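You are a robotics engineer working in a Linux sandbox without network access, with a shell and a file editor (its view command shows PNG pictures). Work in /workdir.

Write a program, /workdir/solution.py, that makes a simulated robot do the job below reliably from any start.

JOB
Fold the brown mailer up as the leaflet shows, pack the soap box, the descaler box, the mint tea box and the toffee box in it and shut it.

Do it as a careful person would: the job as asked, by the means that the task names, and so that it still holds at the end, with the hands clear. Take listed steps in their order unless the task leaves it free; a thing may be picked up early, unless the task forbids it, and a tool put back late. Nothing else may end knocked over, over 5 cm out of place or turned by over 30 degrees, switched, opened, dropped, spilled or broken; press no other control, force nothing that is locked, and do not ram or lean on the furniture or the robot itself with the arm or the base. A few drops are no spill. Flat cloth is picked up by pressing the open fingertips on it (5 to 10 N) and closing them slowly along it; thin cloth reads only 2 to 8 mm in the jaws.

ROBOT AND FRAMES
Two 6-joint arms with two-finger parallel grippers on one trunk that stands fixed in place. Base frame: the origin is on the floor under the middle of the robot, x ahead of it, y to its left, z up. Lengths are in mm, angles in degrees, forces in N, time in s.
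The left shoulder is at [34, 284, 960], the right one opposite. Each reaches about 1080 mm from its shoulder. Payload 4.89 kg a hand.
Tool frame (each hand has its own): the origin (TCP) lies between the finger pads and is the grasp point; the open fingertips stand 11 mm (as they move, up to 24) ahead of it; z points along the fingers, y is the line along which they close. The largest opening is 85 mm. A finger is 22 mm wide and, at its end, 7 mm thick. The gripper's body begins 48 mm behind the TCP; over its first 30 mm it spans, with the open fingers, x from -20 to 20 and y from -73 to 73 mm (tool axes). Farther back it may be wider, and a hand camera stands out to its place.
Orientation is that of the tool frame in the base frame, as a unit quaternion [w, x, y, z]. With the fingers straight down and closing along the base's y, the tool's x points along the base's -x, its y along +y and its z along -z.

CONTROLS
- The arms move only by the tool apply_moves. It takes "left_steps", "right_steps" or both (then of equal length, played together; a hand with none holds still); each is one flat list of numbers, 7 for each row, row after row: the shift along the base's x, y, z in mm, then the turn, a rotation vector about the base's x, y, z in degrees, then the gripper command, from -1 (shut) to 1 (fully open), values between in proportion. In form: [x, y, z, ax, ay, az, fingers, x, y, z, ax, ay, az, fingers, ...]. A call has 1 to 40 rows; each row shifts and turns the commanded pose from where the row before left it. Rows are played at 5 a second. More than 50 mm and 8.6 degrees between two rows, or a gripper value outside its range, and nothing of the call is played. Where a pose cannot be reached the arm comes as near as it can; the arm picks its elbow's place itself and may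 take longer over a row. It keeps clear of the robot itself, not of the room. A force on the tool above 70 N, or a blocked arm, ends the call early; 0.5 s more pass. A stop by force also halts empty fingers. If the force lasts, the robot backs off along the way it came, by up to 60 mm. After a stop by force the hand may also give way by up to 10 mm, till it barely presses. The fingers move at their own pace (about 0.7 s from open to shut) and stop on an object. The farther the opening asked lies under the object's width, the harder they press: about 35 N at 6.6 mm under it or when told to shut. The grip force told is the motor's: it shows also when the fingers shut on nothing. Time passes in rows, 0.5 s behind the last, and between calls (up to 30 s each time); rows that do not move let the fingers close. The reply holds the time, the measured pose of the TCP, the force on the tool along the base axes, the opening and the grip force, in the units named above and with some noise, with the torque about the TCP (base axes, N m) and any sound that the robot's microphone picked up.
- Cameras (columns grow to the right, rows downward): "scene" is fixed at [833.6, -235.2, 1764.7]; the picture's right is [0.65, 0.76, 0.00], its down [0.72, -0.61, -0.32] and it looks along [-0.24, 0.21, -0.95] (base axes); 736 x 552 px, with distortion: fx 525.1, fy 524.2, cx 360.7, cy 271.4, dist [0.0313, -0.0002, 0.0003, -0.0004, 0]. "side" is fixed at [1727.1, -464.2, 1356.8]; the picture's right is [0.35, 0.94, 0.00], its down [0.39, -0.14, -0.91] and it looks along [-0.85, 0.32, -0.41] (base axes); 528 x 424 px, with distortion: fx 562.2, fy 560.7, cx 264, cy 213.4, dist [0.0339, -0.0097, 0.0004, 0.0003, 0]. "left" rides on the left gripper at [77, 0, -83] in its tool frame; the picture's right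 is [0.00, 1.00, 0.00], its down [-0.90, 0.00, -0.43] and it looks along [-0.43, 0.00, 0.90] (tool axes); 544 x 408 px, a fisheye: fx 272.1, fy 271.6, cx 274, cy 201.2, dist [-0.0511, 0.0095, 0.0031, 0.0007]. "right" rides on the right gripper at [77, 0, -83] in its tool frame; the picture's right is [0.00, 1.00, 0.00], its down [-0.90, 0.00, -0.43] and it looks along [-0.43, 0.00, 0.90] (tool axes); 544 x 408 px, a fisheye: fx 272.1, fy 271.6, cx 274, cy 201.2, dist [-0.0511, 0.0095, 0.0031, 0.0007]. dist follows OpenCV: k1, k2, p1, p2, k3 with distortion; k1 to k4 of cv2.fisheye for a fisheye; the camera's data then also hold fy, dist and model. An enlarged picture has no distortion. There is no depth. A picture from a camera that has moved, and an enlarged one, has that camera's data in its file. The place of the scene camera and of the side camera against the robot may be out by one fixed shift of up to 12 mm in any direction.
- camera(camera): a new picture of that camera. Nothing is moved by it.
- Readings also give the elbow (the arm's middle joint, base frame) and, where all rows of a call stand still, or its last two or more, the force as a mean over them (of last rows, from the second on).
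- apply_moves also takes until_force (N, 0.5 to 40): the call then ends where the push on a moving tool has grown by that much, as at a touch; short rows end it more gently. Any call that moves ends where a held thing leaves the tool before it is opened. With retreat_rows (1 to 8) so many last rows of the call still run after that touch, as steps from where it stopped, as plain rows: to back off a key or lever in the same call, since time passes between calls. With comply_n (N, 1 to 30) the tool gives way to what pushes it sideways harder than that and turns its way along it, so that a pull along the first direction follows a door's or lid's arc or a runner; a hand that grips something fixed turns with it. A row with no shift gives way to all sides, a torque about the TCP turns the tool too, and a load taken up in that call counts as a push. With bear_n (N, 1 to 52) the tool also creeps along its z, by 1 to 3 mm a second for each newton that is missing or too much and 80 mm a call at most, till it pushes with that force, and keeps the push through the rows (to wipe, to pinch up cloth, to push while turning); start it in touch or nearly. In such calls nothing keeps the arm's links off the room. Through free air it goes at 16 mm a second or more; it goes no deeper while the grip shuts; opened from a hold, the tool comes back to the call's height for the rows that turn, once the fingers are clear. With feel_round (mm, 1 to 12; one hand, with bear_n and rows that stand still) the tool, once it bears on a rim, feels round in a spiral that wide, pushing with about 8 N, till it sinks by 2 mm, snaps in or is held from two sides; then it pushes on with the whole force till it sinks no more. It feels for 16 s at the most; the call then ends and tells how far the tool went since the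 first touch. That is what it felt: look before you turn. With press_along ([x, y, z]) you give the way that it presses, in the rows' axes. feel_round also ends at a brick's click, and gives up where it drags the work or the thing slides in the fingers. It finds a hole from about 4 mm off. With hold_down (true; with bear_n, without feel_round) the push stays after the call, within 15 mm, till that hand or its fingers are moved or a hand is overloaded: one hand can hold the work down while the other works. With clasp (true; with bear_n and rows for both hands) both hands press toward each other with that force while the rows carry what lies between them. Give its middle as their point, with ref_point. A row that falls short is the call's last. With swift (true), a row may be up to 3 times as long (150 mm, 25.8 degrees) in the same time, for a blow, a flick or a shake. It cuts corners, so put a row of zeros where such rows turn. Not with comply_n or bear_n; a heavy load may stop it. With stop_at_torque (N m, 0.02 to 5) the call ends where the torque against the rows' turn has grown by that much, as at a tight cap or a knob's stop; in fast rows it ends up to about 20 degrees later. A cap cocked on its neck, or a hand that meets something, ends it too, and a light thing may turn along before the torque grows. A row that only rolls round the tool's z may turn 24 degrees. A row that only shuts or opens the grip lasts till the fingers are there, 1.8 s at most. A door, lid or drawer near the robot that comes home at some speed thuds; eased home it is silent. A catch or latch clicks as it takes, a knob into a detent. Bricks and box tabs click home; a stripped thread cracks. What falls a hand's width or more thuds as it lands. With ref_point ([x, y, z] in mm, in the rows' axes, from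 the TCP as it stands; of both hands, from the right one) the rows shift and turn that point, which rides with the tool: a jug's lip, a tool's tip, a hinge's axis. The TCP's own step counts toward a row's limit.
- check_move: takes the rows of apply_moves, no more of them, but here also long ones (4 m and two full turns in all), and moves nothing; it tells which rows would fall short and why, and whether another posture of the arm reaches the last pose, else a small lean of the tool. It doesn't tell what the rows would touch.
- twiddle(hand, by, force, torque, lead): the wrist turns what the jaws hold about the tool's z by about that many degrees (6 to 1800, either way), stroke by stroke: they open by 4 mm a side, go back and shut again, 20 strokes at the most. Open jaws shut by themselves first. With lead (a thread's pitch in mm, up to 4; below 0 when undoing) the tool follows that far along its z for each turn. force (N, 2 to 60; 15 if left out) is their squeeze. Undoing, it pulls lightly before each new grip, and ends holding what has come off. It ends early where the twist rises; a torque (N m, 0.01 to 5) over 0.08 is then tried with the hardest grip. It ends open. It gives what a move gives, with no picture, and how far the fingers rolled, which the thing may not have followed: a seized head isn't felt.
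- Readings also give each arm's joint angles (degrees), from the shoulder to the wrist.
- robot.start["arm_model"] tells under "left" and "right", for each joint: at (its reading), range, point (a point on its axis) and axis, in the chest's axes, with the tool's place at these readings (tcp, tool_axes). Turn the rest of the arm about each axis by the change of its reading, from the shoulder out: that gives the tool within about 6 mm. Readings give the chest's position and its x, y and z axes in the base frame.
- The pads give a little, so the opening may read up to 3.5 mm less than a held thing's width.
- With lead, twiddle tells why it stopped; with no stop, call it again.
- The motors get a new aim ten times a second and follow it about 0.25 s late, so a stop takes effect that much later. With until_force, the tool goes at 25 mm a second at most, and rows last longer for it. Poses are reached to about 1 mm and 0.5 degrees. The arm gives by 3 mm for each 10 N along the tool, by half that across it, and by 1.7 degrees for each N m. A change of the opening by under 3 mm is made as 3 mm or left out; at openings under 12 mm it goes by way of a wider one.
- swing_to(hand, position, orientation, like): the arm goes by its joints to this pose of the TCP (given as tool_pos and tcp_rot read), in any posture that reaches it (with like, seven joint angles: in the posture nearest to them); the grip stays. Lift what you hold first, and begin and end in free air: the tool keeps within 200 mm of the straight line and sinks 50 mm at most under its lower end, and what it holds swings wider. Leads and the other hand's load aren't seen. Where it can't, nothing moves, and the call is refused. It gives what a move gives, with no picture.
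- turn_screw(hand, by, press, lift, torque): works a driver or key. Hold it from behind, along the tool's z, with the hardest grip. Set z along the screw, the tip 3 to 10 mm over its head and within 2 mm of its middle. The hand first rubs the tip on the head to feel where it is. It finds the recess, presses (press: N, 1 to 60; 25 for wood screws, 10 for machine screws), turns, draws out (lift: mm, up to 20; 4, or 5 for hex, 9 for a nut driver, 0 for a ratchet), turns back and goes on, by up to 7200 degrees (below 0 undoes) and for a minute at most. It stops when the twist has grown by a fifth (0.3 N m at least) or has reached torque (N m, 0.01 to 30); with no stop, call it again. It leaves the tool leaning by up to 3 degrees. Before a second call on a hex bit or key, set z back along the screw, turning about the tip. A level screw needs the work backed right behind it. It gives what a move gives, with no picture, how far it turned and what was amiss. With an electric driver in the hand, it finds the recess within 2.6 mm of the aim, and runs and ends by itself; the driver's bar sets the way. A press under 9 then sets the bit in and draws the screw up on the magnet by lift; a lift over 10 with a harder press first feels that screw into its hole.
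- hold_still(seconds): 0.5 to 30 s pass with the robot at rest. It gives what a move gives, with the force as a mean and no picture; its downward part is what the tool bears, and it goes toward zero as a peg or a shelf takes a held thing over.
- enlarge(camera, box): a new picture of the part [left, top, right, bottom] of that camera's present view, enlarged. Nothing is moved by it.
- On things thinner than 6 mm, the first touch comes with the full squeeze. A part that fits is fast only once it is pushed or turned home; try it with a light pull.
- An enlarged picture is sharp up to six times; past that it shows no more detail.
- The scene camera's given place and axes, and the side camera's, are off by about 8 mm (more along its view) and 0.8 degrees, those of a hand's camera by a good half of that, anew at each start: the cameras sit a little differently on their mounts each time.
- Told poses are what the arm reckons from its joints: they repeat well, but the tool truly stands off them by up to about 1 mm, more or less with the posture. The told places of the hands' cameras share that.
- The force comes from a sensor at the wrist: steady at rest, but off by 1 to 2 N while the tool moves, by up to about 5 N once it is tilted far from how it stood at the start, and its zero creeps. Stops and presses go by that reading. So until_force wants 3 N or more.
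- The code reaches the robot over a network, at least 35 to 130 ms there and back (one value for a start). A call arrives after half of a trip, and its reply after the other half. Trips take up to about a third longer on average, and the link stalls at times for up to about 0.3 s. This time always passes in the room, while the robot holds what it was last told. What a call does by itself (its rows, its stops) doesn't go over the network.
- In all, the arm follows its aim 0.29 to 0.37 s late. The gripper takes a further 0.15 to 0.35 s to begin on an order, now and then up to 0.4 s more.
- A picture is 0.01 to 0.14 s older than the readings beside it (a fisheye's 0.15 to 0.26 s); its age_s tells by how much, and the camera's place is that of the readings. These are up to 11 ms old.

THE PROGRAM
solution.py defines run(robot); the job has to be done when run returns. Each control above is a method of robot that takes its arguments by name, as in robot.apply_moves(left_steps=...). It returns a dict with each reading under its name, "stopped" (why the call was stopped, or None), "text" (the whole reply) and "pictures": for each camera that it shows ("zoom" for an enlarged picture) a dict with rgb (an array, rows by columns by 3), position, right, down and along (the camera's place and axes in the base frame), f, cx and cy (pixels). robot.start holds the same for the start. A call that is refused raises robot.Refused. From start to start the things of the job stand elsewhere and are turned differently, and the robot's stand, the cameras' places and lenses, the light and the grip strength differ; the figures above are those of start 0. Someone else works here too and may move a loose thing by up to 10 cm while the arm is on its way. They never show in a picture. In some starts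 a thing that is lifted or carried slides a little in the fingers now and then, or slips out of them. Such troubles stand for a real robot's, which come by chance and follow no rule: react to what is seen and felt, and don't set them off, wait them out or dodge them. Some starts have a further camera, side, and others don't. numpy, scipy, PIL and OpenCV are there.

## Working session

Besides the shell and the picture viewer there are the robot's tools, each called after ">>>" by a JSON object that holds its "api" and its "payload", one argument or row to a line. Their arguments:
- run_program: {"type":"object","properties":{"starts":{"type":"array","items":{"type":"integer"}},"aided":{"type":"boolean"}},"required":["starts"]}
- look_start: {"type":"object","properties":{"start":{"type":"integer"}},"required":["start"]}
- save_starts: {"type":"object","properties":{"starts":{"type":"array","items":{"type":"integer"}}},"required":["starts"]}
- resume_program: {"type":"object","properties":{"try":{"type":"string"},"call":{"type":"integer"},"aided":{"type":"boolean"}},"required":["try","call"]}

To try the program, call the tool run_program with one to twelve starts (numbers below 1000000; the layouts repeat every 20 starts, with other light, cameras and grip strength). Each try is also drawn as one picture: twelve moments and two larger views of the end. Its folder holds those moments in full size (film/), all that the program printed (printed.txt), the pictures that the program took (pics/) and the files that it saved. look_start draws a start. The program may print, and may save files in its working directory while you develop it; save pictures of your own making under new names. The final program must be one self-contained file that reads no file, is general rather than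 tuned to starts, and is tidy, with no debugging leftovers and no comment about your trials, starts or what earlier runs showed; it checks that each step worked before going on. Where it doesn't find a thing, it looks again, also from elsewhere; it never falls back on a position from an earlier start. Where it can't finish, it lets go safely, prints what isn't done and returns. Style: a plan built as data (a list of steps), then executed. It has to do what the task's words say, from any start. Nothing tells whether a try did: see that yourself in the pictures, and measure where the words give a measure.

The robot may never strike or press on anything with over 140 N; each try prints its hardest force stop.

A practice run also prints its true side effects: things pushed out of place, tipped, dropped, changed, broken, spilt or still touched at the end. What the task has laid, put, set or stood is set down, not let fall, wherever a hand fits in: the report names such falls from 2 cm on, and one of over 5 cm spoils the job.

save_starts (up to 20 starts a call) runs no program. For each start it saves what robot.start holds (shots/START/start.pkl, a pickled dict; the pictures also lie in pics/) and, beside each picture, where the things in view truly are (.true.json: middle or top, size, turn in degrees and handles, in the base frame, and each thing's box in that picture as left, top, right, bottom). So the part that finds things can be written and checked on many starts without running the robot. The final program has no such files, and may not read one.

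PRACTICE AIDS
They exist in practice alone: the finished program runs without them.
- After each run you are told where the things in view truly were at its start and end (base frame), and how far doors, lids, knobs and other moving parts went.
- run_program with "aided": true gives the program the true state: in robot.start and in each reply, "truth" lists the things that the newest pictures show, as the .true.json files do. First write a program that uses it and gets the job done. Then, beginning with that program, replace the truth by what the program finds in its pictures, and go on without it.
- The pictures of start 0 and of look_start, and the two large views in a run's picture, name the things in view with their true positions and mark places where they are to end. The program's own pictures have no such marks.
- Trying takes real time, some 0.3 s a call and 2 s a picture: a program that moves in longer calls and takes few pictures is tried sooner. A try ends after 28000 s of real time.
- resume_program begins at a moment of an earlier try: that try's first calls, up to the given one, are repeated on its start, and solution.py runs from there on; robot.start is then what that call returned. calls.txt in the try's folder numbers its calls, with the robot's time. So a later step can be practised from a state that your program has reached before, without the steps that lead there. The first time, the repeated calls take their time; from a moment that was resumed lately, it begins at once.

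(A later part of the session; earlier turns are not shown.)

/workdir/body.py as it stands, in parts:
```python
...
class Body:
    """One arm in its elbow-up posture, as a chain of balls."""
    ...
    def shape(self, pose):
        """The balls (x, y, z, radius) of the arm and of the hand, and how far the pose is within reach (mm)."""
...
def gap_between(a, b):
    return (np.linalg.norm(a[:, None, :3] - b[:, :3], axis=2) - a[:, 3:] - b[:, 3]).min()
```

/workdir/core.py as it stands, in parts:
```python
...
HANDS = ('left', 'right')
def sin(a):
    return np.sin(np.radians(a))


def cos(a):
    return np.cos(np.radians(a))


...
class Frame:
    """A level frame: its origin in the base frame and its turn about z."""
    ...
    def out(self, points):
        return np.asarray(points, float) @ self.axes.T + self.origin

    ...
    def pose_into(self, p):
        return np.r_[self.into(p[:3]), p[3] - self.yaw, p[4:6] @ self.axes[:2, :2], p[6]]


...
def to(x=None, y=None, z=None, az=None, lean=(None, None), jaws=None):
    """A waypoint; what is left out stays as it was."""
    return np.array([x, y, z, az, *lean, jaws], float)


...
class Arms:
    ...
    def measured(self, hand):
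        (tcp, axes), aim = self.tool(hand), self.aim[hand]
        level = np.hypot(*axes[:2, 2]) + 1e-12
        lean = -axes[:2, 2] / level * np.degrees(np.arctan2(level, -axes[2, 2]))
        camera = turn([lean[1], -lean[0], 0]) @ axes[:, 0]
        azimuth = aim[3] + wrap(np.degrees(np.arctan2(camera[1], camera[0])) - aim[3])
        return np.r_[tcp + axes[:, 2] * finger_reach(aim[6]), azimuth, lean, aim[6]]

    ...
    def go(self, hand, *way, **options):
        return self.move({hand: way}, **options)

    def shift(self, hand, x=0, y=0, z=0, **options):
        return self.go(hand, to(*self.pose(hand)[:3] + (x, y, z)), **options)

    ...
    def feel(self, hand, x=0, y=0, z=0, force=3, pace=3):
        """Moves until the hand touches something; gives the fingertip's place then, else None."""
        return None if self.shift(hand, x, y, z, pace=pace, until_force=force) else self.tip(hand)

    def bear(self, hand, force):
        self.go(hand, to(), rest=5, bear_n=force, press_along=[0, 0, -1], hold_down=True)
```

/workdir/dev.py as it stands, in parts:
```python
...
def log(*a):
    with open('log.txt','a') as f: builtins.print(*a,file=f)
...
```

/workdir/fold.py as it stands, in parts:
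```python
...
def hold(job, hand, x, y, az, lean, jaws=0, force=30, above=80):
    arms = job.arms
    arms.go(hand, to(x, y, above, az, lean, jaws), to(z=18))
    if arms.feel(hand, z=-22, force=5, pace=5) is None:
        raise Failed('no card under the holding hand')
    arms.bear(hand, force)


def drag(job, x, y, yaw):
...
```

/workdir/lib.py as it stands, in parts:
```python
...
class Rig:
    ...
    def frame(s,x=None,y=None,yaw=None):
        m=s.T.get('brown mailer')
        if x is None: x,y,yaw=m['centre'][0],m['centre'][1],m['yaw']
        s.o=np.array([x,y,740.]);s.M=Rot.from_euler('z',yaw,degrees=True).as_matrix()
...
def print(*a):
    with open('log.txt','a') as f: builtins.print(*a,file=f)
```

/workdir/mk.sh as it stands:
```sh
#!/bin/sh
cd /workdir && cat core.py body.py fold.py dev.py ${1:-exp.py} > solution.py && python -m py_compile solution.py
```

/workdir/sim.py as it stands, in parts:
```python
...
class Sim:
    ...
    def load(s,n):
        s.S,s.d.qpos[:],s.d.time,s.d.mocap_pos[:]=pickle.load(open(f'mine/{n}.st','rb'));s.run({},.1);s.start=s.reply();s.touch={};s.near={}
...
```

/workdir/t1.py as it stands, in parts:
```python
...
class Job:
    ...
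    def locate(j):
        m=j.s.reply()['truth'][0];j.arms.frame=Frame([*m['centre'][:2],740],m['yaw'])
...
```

>>> {"api": "run_program", "payload": {
  "starts": [0],
  "aided": true
}}

```text
start 0: the program ran to its end; ended at 74 s after 30 calls; force stops 0; side effects: welcome is still touched; picture: runs/019_start0/film.png
truly, at the start (base frame, mm): brown mailer middle [632.0, -95.0, 741.0], turned -5.0 degrees; soap box middle [433.0, 116.0, 749.0], turned 87.0 degrees; brown mailer inside top [632.0, -91.0, 743.0], turned -5.0 degrees; descaler box middle [303.0, 104.0, 748.0], turned 34.0 degrees; mint tea box middle [987.0, -96.0, 749.0], turned 14.0 degrees; toffee box middle [829.0, 18.0, 748.0], turned -130.0 degrees; leaflet middle [562.0, 314.0, 873.0], turned 5.0 degrees; brown mailer tuck flap middle [657.0, 166.0, 741.0], turned to -0.0 degrees (shut 90.0, open 0.0); brown mailer left lid wing middle [540.0, 93.0, 741.0], turned to 0.0 degrees (shut 90.0, open 0.0); brown mailer front wall middle [623.0, -184.0, 741.0], turned to 0.0 degrees (shut 90.0, open 0.0); brown mailer right front ear middle [744.0, -194.0, 741.0], turned to -0.0 degrees (shut 90.0, open 0.0); brown mailer lid middle [649.0, 82.0, 741.0], turned to -0.0 degrees (shut 90.0, open 0.0); brown mailer left front ear middle [503.0, -171.0, 741.0], turned to -0.0 degrees (shut 90.0, open 0.0); brown mailer left back ear middle [519.0, 4.0, 741.0], turned to 0.0 degrees (shut 90.0, open 0.0); brown mailer back wall middle [640.0, -6.0, 741.0], turned to -0.0 degrees (shut 90.0, open 0.0); brown mailer right outer wall middle [760.0, -107.0, 741.0], turned to -0.0 degrees (shut 90.0, open 0.0)
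truly, at the end (base frame, mm): brown mailer middle [535.0, -191.0, 741.0], turned -35.0 degrees; soap box middle [433.0, 116.0, 749.0], turned 87.0 degrees; brown mailer inside top [537.0, -188.0, 743.0], turned -35.0 degrees; descaler box middle [303.0, 104.0, 748.0], turned 34.0 degrees; mint tea box middle [987.0, -96.0, 749.0], turned 14.0 degrees; toffee box middle [829.0, 18.0, 748.0], turned -130.0 degrees; brown mailer back wall middle [586.0, -118.0, 742.0], turned to 0.0 degrees (shut 90.0, open 0.0); brown mailer right lid wing middle [727.0, -108.0, 742.0], turned to 0.0 degrees (shut 90.0, open 0.0); brown mailer front wall middle [500.0, -242.0, 772.0], turned to 85.5 degrees (shut 90.0, open 0.0); brown mailer tuck flap middle [685.0, 23.0, 742.0], turned to 0.0 degrees (shut 90.0, open 0.0); brown mailer left outer wall middle [429.0, -117.0, 742.0], turned to 0.0 degrees (shut 90.0, open 0.0); brown mailer lid middle [637.0, -46.0, 742.0], turned to -0.0 degrees (shut 90.0, open 0.0); brown mailer left back ear middle [486.0, -50.0, 742.0], turned to 0.2 degrees (shut 90.0, open 0.0); brown mailer left front ear middle [398.0, -176.0, 770.0], turned to -10.6 degrees (shut 90.0, open 0.0); brown mailer left wall top middle [401.0, -98.0, 742.0], turned to -0.0 degrees (shut 90.0, open 0.0); brown mailer right outer wall middle [641.0, -265.0, 742.0], turned to 0.0 degrees (shut 90.0, open 0.0)
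truly, parts that move: brown mailer tuck flap turns from 90 (shut) to 0 (open) degrees: -0 at the start, -0 to -0 on the way, 0 at the end; brown mailer left lid wing turns from 90 (shut) to 0 (open) degrees: 0 at the start, 0 to 0 on the way, 0 at the end; brown mailer front wall turns from 90 (shut) to 0 (open) degrees: 0 at the start, 0 to 145.3 on the way, 85.5 at the end; brown mailer right front ear turns from 90 (shut) to 0 (open) degrees: -0 at the start, -24.8 to -0 on the way, -10.6 at the end; brown mailer lid turns from 90 (shut) to 0 (open) degrees: -0 at the start, -0.1 to -0 on the way, -0 at the end; brown mailer left front ear turns from 90 (shut) to 0 (open) degrees: -0 at the start, -24.8 to -0 on the way, -10.6 at the end; brown mailer left back ear turns from 90 (shut) to 0 (open) degrees: 0 at the start, 0 to 0.2 on the way, 0.2 at the end; brown mailer back wall turns from 90 (shut) to 0 (open) degrees: -0 at the start, -0 to 0.1 on the way, 0 at the end
```

```bash
cd /workdir && cat runs/019*/log.txt
```

```text
#5 t14 dragged 3.1 1.7 -4.7 (521 -160 741 -27 0) L(-1 -0 -0) R(4 3 20)
#10 t24 dragged -0.4 2.1 -0.9 (531 -183 741 -33 0) L(-0 -0 -1) R(-6 3 19)
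#16 t35 dragged -1.9 2.5 -0.7 (533 -190 741 -36 0) L(-0 -0 -0) R(-5 2 17)
#25 t62 over (535 -191 741 -35 0) L(-5 2 29) R(1 -8 6) fw=145 rfe=-24 lfe=-24
#26 t65 rest (535 -191 741 -35 0) L(-5 1 29) R(1 -1 -1) fw=85 rfe=-10 lfe=-10
  SHORT 27 right hand out of reach, approached as far as the arm can: row 12 (row 12: the arm is stretched; short by 29.0 mm and 3.0 degrees)
  SHORT 28 right hand out of reach, approached as far as the arm can: row 2 (row 2: the arm would meet the other arm; short by 9.0 mm and 0.0 degrees)
#28 t70 up (535 -191 741 -35 0) L(-5 2 30) R(0 -1 0)
  SHORT 29 right hand out of reach, approached as far as the arm can: row 14 (row 14: the arm would meet the other arm; short by 6.0 mm and 0.0 degrees)
#29 t73 rest (535 -191 741 -35 0) L(-4 1 31) R(1 -1 0)
  SHORT 30 left hand out of reach, approached as far as the arm can: row 1 (row 1: the arm would meet the other arm; short by 11.0 mm and 1.0 degrees)
FAILED Failed('the arm was stopped: stopped in row 1 (left hand): the arm was blocked (hand on the other arm); the commanded pose is now the measured one') [('run', 494), ('exp', 500), ('back_wall', 338), ('go', 163), ('move', 138), ('play', 158)]
#30 t74 fail (535 -191 741 -35 0) L(-0 -2 1) R(1 -1 -0)
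```

```bash
cd /workdir && cat > exp.py <<'E'
def exp(j):
    a=j.arms
    def show(t):
        m=j.r.T['brown mailer'];log(t,m['centre'],m['yaw'],'tip',np.round(a.measured('right')[:6],1),'F',a.reading['right_force'],'M',a.reading['right_moment'])
    a.go('left',a.frame.pose_into(to(380,120,1050,180,(0,0),0)))
    hold(j,'right',0,40,200,(0,0),0,15);a.frame=Frame();show('closed')
    B=dict(bear_n=15,press_along=[0,0,-1])
    for d,p in(((-40,0),3),((-28,-28),3),((28,0),10)):
        a.shift('right',*d,pace=p,**B);show('drag %s %s'%(d,p))
    a.go('right',*[to(az=195-k) for k in range(2,21,2)],**B);show('turn -20')
    a.shift('right',z=30);a.go('right',to(az=180,lean=(0,0),jaws=85));a.feel('right',z=-40,force=5);a.go('right',to(lean=(0,0)));a.bear('right',35);show('open')
    B['bear_n']=35
    a.go('right',*[to(az=180-k) for k in range(2,21,2)],**B);show('turn -20')
    a.go('right',*[to(az=160-k) for k in range(7,22,7)],**B);show('turn -21 fast')
    a.shift('right',z=60);j.locate();a.go('right',to(150,0,60,270,(0,0),0))
    hold(j,'left',-60,0,200,(-20,0),0,45);hold(j,'right',150,0,270,(0,0),0,10);B['bear_n']=10
    for d in((15,0),(15,0),(-15,0),(-15,0)):
        a.shift('right',*d,pace=3,**B);show('slide')
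    a.shift('right',z=60);a.shift('left',z=60)
E
./mk.sh
```

```text
(no output)
```

>>> {"api": "run_program", "payload": {
  "starts": [0],
  "aided": true
}}

```text
start 0: the program ran to its end; ended at 17 s after 7 calls; force stops 1, the hardest at 70 N; side effects: welcome is still touched; picture: runs/020_start0/film.png
truly, at the start (base frame, mm): brown mailer middle [632.0, -95.0, 741.0], turned -5.0 degrees; soap box middle [433.0, 116.0, 749.0], turned 87.0 degrees; brown mailer inside top [632.0, -91.0, 743.0], turned -5.0 degrees; descaler box middle [303.0, 104.0, 748.0], turned 34.0 degrees; mint tea box middle [987.0, -96.0, 749.0], turned 14.0 degrees; toffee box middle [829.0, 18.0, 748.0], turned -130.0 degrees; leaflet middle [562.0, 314.0, 873.0], turned 5.0 degrees; brown mailer tuck flap middle [657.0, 166.0, 741.0], turned to -0.0 degrees (shut 90.0, open 0.0); brown mailer left lid wing middle [540.0, 93.0, 741.0], turned to 0.0 degrees (shut 90.0, open 0.0); brown mailer front wall middle [623.0, -184.0, 741.0], turned to 0.0 degrees (shut 90.0, open 0.0); brown mailer right front ear middle [744.0, -194.0, 741.0], turned to -0.0 degrees (shut 90.0, open 0.0); brown mailer lid middle [649.0, 82.0, 741.0], turned to -0.0 degrees (shut 90.0, open 0.0); brown mailer left front ear middle [503.0, -171.0, 741.0], turned to -0.0 degrees (shut 90.0, open 0.0); brown mailer left back ear middle [519.0, 4.0, 741.0], turned to 0.0 degrees (shut 90.0, open 0.0); brown mailer back wall middle [640.0, -6.0, 741.0], turned to -0.0 degrees (shut 90.0, open 0.0); brown mailer right outer wall middle [760.0, -107.0, 741.0], turned to -0.0 degrees (shut 90.0, open 0.0)
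truly, at the end (base frame, mm): brown mailer middle [605.0, -111.0, 741.0], turned -5.0 degrees; soap box middle [433.0, 116.0, 749.0], turned 87.0 degrees; brown mailer inside top [605.0, -107.0, 743.0], turned -5.0 degrees; descaler box middle [303.0, 104.0, 748.0], turned 34.0 degrees; mint tea box middle [987.0, -96.0, 749.0], turned 14.0 degrees; toffee box middle [829.0, 18.0, 748.0], turned -130.0 degrees; brown mailer back wall middle [613.0, -22.0, 742.0], turned to 0.0 degrees (shut 90.0, open 0.0); brown mailer left outer wall middle [477.0, -99.0, 742.0], turned to 0.1 degrees (shut 90.0, open 0.0); brown mailer left back ear middle [493.0, -12.0, 742.0], turned to 0.1 degrees (shut 90.0, open 0.0); brown mailer front wall middle [596.0, -200.0, 742.0], turned to 0.1 degrees (shut 90.0, open 0.0); brown mailer left wall top middle [443.0, -95.0, 742.0], turned to -0.0 degrees (shut 90.0, open 0.0); brown mailer left front ear middle [476.0, -187.0, 742.0], turned to 0.0 degrees (shut 90.0, open 0.0); brown mailer lid middle [622.0, 66.0, 742.0], turned to -0.0 degrees (shut 90.0, open 0.0); brown mailer right outer wall middle [733.0, -123.0, 742.0], turned to 0.0 degrees (shut 90.0, open 0.0); brown mailer right back ear middle [734.0, -34.0, 742.0], turned to 0.0 degrees (shut 90.0, open 0.0); brown mailer left inner wall middle [410.0, -92.0, 742.0], turned to -0.0 degrees (shut 90.0, open 0.0)
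truly, parts that move: brown mailer tuck flap turns from 90 (shut) to 0 (open) degrees: -0 at the start, -0 to -0 on the way, -0 at the end; brown mailer left lid wing turns from 90 (shut) to 0 (open) degrees: 0 at the start, 0 to 0 on the way, 0 at the end; brown mailer front wall turns from 90 (shut) to 0 (open) degrees: 0 at the start, 0 to 0.1 on the way, 0.1 at the end; brown mailer right front ear turns from 90 (shut) to 0 (open) degrees: -0 at the start, -0 to -0 on the way, -0 at the end; brown mailer lid turns from 90 (shut) to 0 (open) degrees: -0 at the start, -0 to -0 on the way, -0 at the end; brown mailer left front ear turns from 90 (shut) to 0 (open) degrees: -0 at the start, -0 to -0 on the way, 0 at the end; brown mailer left back ear turns from 90 (shut) to 0 (open) degrees: 0 at the start, 0 to 0.1 on the way, 0.1 at the end; brown mailer back wall turns from 90 (shut) to 0 (open) degrees: -0 at the start, -0 to -0 on the way, 0 at the end
```

```bash
cd /workdir && cat runs/020*/log.txt
```

```text
closed [632.0, -95.0, 741.0] -5.0 tip [ 6.353e+02 -5.480e+01  7.426e+02  1.948e+02 -1.000e-01  1.000e-01] F [-5.1, -2.1, 16.3] M [-0.06, -0.02, 0.0]
drag (-40, 0) 3 [612.0, -94.0, 741.0] -6.0 tip [ 5.980e+02 -5.480e+01  7.428e+02  1.948e+02 -6.000e-01 -1.000e-01] F [4.8, -1.4, 12.8] M [0.09, -0.06, 0.01]
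drag (-28, -28) 3 [596.0, -110.0, 741.0] -6.0 tip [ 5.695e+02 -8.060e+01  7.426e+02  1.948e+02 -5.000e-01 -4.000e-01] F [4.4, 4.5, 13.8] M [-0.02, 0.04, -0.02]
FAILED Failed('the arm was stopped: stopped in row 3 (right hand): the force on the tool passed its limit at 70 N (the readings are from after the stop); the commanded pose is now the measured one') [('run', 494), ('exp', 504), ('shift', 166), ('go', 163), ('move', 138), ('play', 158)]
#7 t16 fail (605 -111 741 -5 0) L(-0 -0 -0) R(-2 0 3)
```

```bash
cd /workdir
cat > r2.py <<'E'
import json,pickle
for fn in('core.py','body.py'): exec(open(fn).read())
def leaf(L):
    F=Frame([*L['centre'][:2],740],L['yaw']);u,v=np.meshgrid(np.linspace(-210,210,22),np.linspace(0,1,17))
    return np.c_[F.out(np.c_[u.ravel(),v.ravel()*193-96,v.ravel()*265]),np.full(u.size,3)]
if __name__=='__main__':
  for n in range(20):
    st=pickle.load(open(f'shots/{n}/start.pkl','rb'));T={}
    import glob
    for f in glob.glob(f'shots/{n}/pics/*.true.json'):
        d=json.load(open(f));T.update({t['name']:t for t in (d if isinstance(d,list) else d.get('things'))})
    B={h:Body(st,h) for h in HANDS};L=leaf(T['leaflet']);m=T['brown mailer'];o='%2d M(%d %d %d) Lf(%d %d %d)'%(n,*m['centre'][:2],m['yaw'],*T['leaflet']['centre'][:2],T['leaflet']['yaw'])
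    for k in('soap box','descaler box','mint tea box','toffee box'):
        t=T[k];c=np.array(t['centre']);o+=' |%d %d'%tuple(c[:2])
        if c[0]<700: continue
        for h in HANDS[::-1]:
            best=None
            for lean in range(0,70,5):
                for q in range(4):
                    a=t['yaw']+90*q;p=np.array([*c[:2],744+11*sin(lean),a+180,lean*cos(a),lean*sin(a),60.]);p[:2]+=(10 if q%2==0 else 0)*np.array([cos(a),sin(a)])
                    p2=p.copy();p2[3]=90
                    arm,hand,_=B[h].shape(p);mg=B[h].shape(p2)[2]
                    if mg>6 and gap_between(np.vstack([arm,hand]),L)>15: best=best or (lean,q%2)
            o+=' %s%d:%s'%(h[0].upper(),np.linalg.norm(c[:2]-B[h].foot[:2]),'%d%s'%(best[0],'wl'[best[1]]) if best else '-')
            if best: break
    print(o)
E
python r2.py
```

```text
 0 M(632 -95 -5) Lf(562 314 5) |433 116 |303 104 |987 -96 R981:15w |829 18 R885:0w
 1 M(681 -97 35) Lf(582 346 1) |330 -59 |420 142 |997 -136 R979:20l |809 192 R967:15l
 2 M(677 -83 -25) Lf(613 376 6) |389 -51 |517 174 |931 152 R1041:35l |1010 -46 R1020:25w
 3 M(595 -172 -37) Lf(631 262 9) |335 -166 |294 -24 |878 -154 R860:0w |941 -1 R975:20l
 4 M(694 -76 14) Lf(645 394 -2) |371 -41 |467 12 |889 86 R971:15l |986 129 R1076:55l
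 5 M(666 -83 7) Lf(710 331 -3) |470 40 |369 -123 |992 -144 R972:20w |963 -20 R987:20l
 6 M(732 11 53) Lf(590 381 5) |382 -87 |421 19 |898 255 R1075:45w |996 48 R1046:30w
 7 M(616 -46 -32) Lf(586 322 4) |304 -139 |352 91 |994 -120 R980:20l |951 16 R991:15w
 8 M(600 -48 0) Lf(644 370 -4) |348 99 |375 -150 |787 141 R918:0l |959 -9 R988:20l
 9 M(675 -65 -20) Lf(686 348 0) |447 -163 |363 83 |1002 -89 R998:20w |996 62 R1052:35w
10 M(690 -101 -8) Lf(571 332 1) |282 -30 |472 104 |867 147 R986:20w |1005 90 R1073:- L1001:20l
11 M(679 73 149) Lf(769 327 -3) |381 -16 |379 102 |1063 -136 R1042:30w |965 -43 R980:15l
12 M(659 -203 -27) Lf(702 233 -1) |313 8 |293 -137 |929 -19 R957:15w |933 82 R1007:- L936:-
13 M(676 -103 -20) Lf(760 319 -7) |392 -59 |414 -180 |989 121 R1075:- L976:- |956 -44 R971:10w
14 M(649 -125 -12) Lf(582 340 0) |326 112 |515 133 |979 -124 R965:15l |940 43 R994:15w
15 M(594 -103 -8) Lf(577 334 4) |427 129 |278 -99 |969 -142 R950:10w |893 63 R962:15l
16 M(628 -80 -2) Lf(682 317 -6) |338 -109 |402 107 |937 -102 R933:5w |902 95 R987:20l
17 M(604 20 36) Lf(710 387 0) |298 27 |339 278 |868 54 R936:5w |941 167 R1058:40l
18 M(655 -78 -16) Lf(619 365 6) |369 144 |514 136 |1025 155 R1123:- L1000:- |890 20 R939:5w
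19 M(645 -119 12) Lf(654 291 -1) |316 80 |357 -54 |950 -151 R929:5w |827 97 R925:0w
```

```bash
cd /workdir && ls && cat core.py
```

```text
__pycache__
body.py
core.py
dev.py
exp.py
exp_fold.py
fold.py
k1.py
kin.py
lib.py
mine
mk.sh
pics
r1.py
r2.py
runs
shots
sim.py
solution.py
start0
t0.py
t1.py
t2.py
t3.py
util.py
import re

import numpy as np
import cv2
from scipy.spatial.transform import Rotation

HANDS = ('left', 'right')


def sin(a):
    return np.sin(np.radians(a))


def cos(a):
    return np.cos(np.radians(a))


def unit(v):
    v = np.asarray(v, float)
    return v / np.linalg.norm(v)


def wrap(a, span=360):
    return (a + span / 2) % span - span / 2


def turn(vector):
    """Rotation matrix of a rotation vector in degrees."""
    return cv2.Rodrigues(np.radians(np.asarray(vector, float)))[0]


def about_z(a):
    return np.array([[cos(a), -sin(a), 0], [sin(a), cos(a), 0], [0, 0, 1]])


class Failed(Exception):
    """A step did not do what it should."""


class Frame:
    """A level frame: its origin in the base frame and its turn about z."""

    def __init__(self, origin=(0, 0, 0), yaw=0):
        self.origin, self.yaw = np.array(origin, float), float(yaw)
        self.axes = about_z(yaw)

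    def out(self, points):
        return np.asarray(points, float) @ self.axes.T + self.origin

    def into(self, points):
        return (np.asarray(points, float) - self.origin) @ self.axes

    def pose_out(self, p):
        return np.r_[self.out(p[:3]), p[3] + self.yaw, self.axes[:2, :2] @ p[4:6], p[6]]

    def pose_into(self, p):
        return np.r_[self.into(p[:3]), p[3] - self.yaw, p[4:6] @ self.axes[:2, :2], p[6]]


# A hand's pose is seven numbers: the point midway between the fingertips' ends, the azimuth of the
# hand camera, the lean of the hand away from upright (a level vector, in degrees) and the opening.

def to(x=None, y=None, z=None, az=None, lean=(None, None), jaws=None):
    """A waypoint; what is left out stays as it was."""
    return np.array([x, y, z, az, *lean, jaws], float)


def finger_reach(opening):
    """How far the fingertips stand ahead of the TCP."""
    return np.sqrt(57.5 ** 2 - (opening / 2 - 5.6) ** 2) - 33.1


def tool_axes(pose):
    return turn([-pose[5], pose[4], 0]) @ about_z(pose[3]) @ np.diag([1., -1., -1.])


def tcp_of(pose):
    return pose[:3] - tool_axes(pose)[:, 2] * finger_reach(pose[6])


def row_between(a, b):
    swing = Rotation.from_matrix(tool_axes(b) @ tool_axes(a).T).as_rotvec(degrees=True)
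    return np.round([*(tcp_of(b) - tcp_of(a)), *swing, b[6] / 42.5 - 1], 4).tolist()


class Arms:
    """Moves the hands through waypoints given in a frame of the caller's choice."""

    def __init__(self, robot):
        self.robot, self.reading = robot, robot.start
        self.frame = Frame()
        self.aim = {}
        for hand in HANDS:
            opening = robot.start[hand + '_gripper_width']
            self.aim[hand] = np.r_[0, 0, 0, 180, 0, 0, 0 if opening < 4 else min(opening, 85)]
            self.aim[hand] = self.measured(hand)

    def tool(self, hand):
        w, x, y, z = self.reading[hand + '_tcp_rot']
        return np.array(self.reading[hand + '_tool_pos'], float), Rotation.from_quat([x, y, z, w]).as_matrix()

    def measured(self, hand):
        (tcp, axes), aim = self.tool(hand), self.aim[hand]
        level = np.hypot(*axes[:2, 2]) + 1e-12
        lean = -axes[:2, 2] / level * np.degrees(np.arctan2(level, -axes[2, 2]))
        camera = turn([lean[1], -lean[0], 0]) @ axes[:, 0]
        azimuth = aim[3] + wrap(np.degrees(np.arctan2(camera[1], camera[0])) - aim[3])
        return np.r_[tcp + axes[:, 2] * finger_reach(aim[6]), azimuth, lean, aim[6]]

    def pose(self, hand):
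        return self.frame.pose_into(self.aim[hand])

    def tip(self, hand):
        return self.frame.into(self.measured(hand)[:3])

    def force(self, hand):
        return np.array(self.reading[hand + '_force']) @ self.frame.axes

    def opening(self, hand):
        return self.reading[hand + '_gripper_width']

    def call(self, control, **arguments):
        self.reading = getattr(self.robot, control)(**arguments)
        return self.reading

    def move(self, ways, pace=45, rest=0, **options):
        """Plays the hands' waypoints side by side. Returns False if the robot stopped at a touch."""
        paths = {hand: [self.aim[hand]] for hand in ways}
        for i in range(max(map(len, ways.values()))):
            ends, count = {}, 1
            for hand, way in ways.items():
                a, wish = paths[hand][-1], way[i] if i < len(way) else to()
                b = ends[hand] = self.frame.pose_out(np.where(np.isnan(wish), self.frame.pose_into(a), wish))
                swing = np.hypot(b[3] - a[3], np.linalg.norm(b[4:6] - a[4:6]))
                count = max(count, np.linalg.norm(tcp_of(b) - tcp_of(a)) / pace, swing / 7)
            for hand, path in paths.items():
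                path += list(np.linspace(path[-1], ends[hand], int(np.ceil(count)) + 1)[1:])
        return self.play({hand: path[1:] + path[-1:] * rest for hand, path in paths.items()}, **options)

    def play(self, paths, **options):
        done, total = 0, min(map(len, paths.values()))
        while done < total:
            parts = {hand: [self.aim[hand]] + path[done:done + 40] for hand, path in paths.items()}
            steps = {hand + '_steps': [number for a, b in zip(part, part[1:]) for number in row_between(a, b)]
                     for hand, part in parts.items()}
            stopped = self.call('apply_moves', **steps, **options)['stopped']
            row = re.search(r'row (\d+)', stopped or '')
            played = min(int(row[1]) if row else 40, total - done)
            for hand, part in parts.items():
                self.aim[hand] = part[played]
                if stopped or 'bear_n' in options or np.linalg.norm(self.force(hand)) < 2:
                    self.aim[hand] = self.measured(hand)
            if stopped and 'left the tool' in stopped:
                self.move({hand: [self.frame.pose_into(part[played])] for hand, part in parts.items()})
            elif stopped and 'until_force' in options and 'limit' not in stopped:
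                return False
            elif stopped:
                raise Failed('the arm was stopped: %s' % stopped)
            done += played
        return True

    def go(self, hand, *way, **options):
        return self.move({hand: way}, **options)

    def shift(self, hand, x=0, y=0, z=0, **options):
        return self.go(hand, to(*self.pose(hand)[:3] + (x, y, z)), **options)

    def jaws(self, hand, opening):
        """Opens or shuts the fingers with the hand at rest."""
        pose = self.pose(hand)
        tip = pose[:3] + tool_axes(pose)[:, 2] * (finger_reach(opening) - finger_reach(pose[6]))
        self.go(hand, to(*tip, jaws=opening))

    def feel(self, hand, x=0, y=0, z=0, force=3, pace=3):
        """Moves until the hand touches something; gives the fingertip's place then, else None."""
        return None if self.shift(hand, x, y, z, pace=pace, until_force=force) else self.tip(hand)

    def bear(self, hand, force):
        self.go(hand, to(), rest=5, bear_n=force, press_along=[0, 0, -1], hold_down=True)
```

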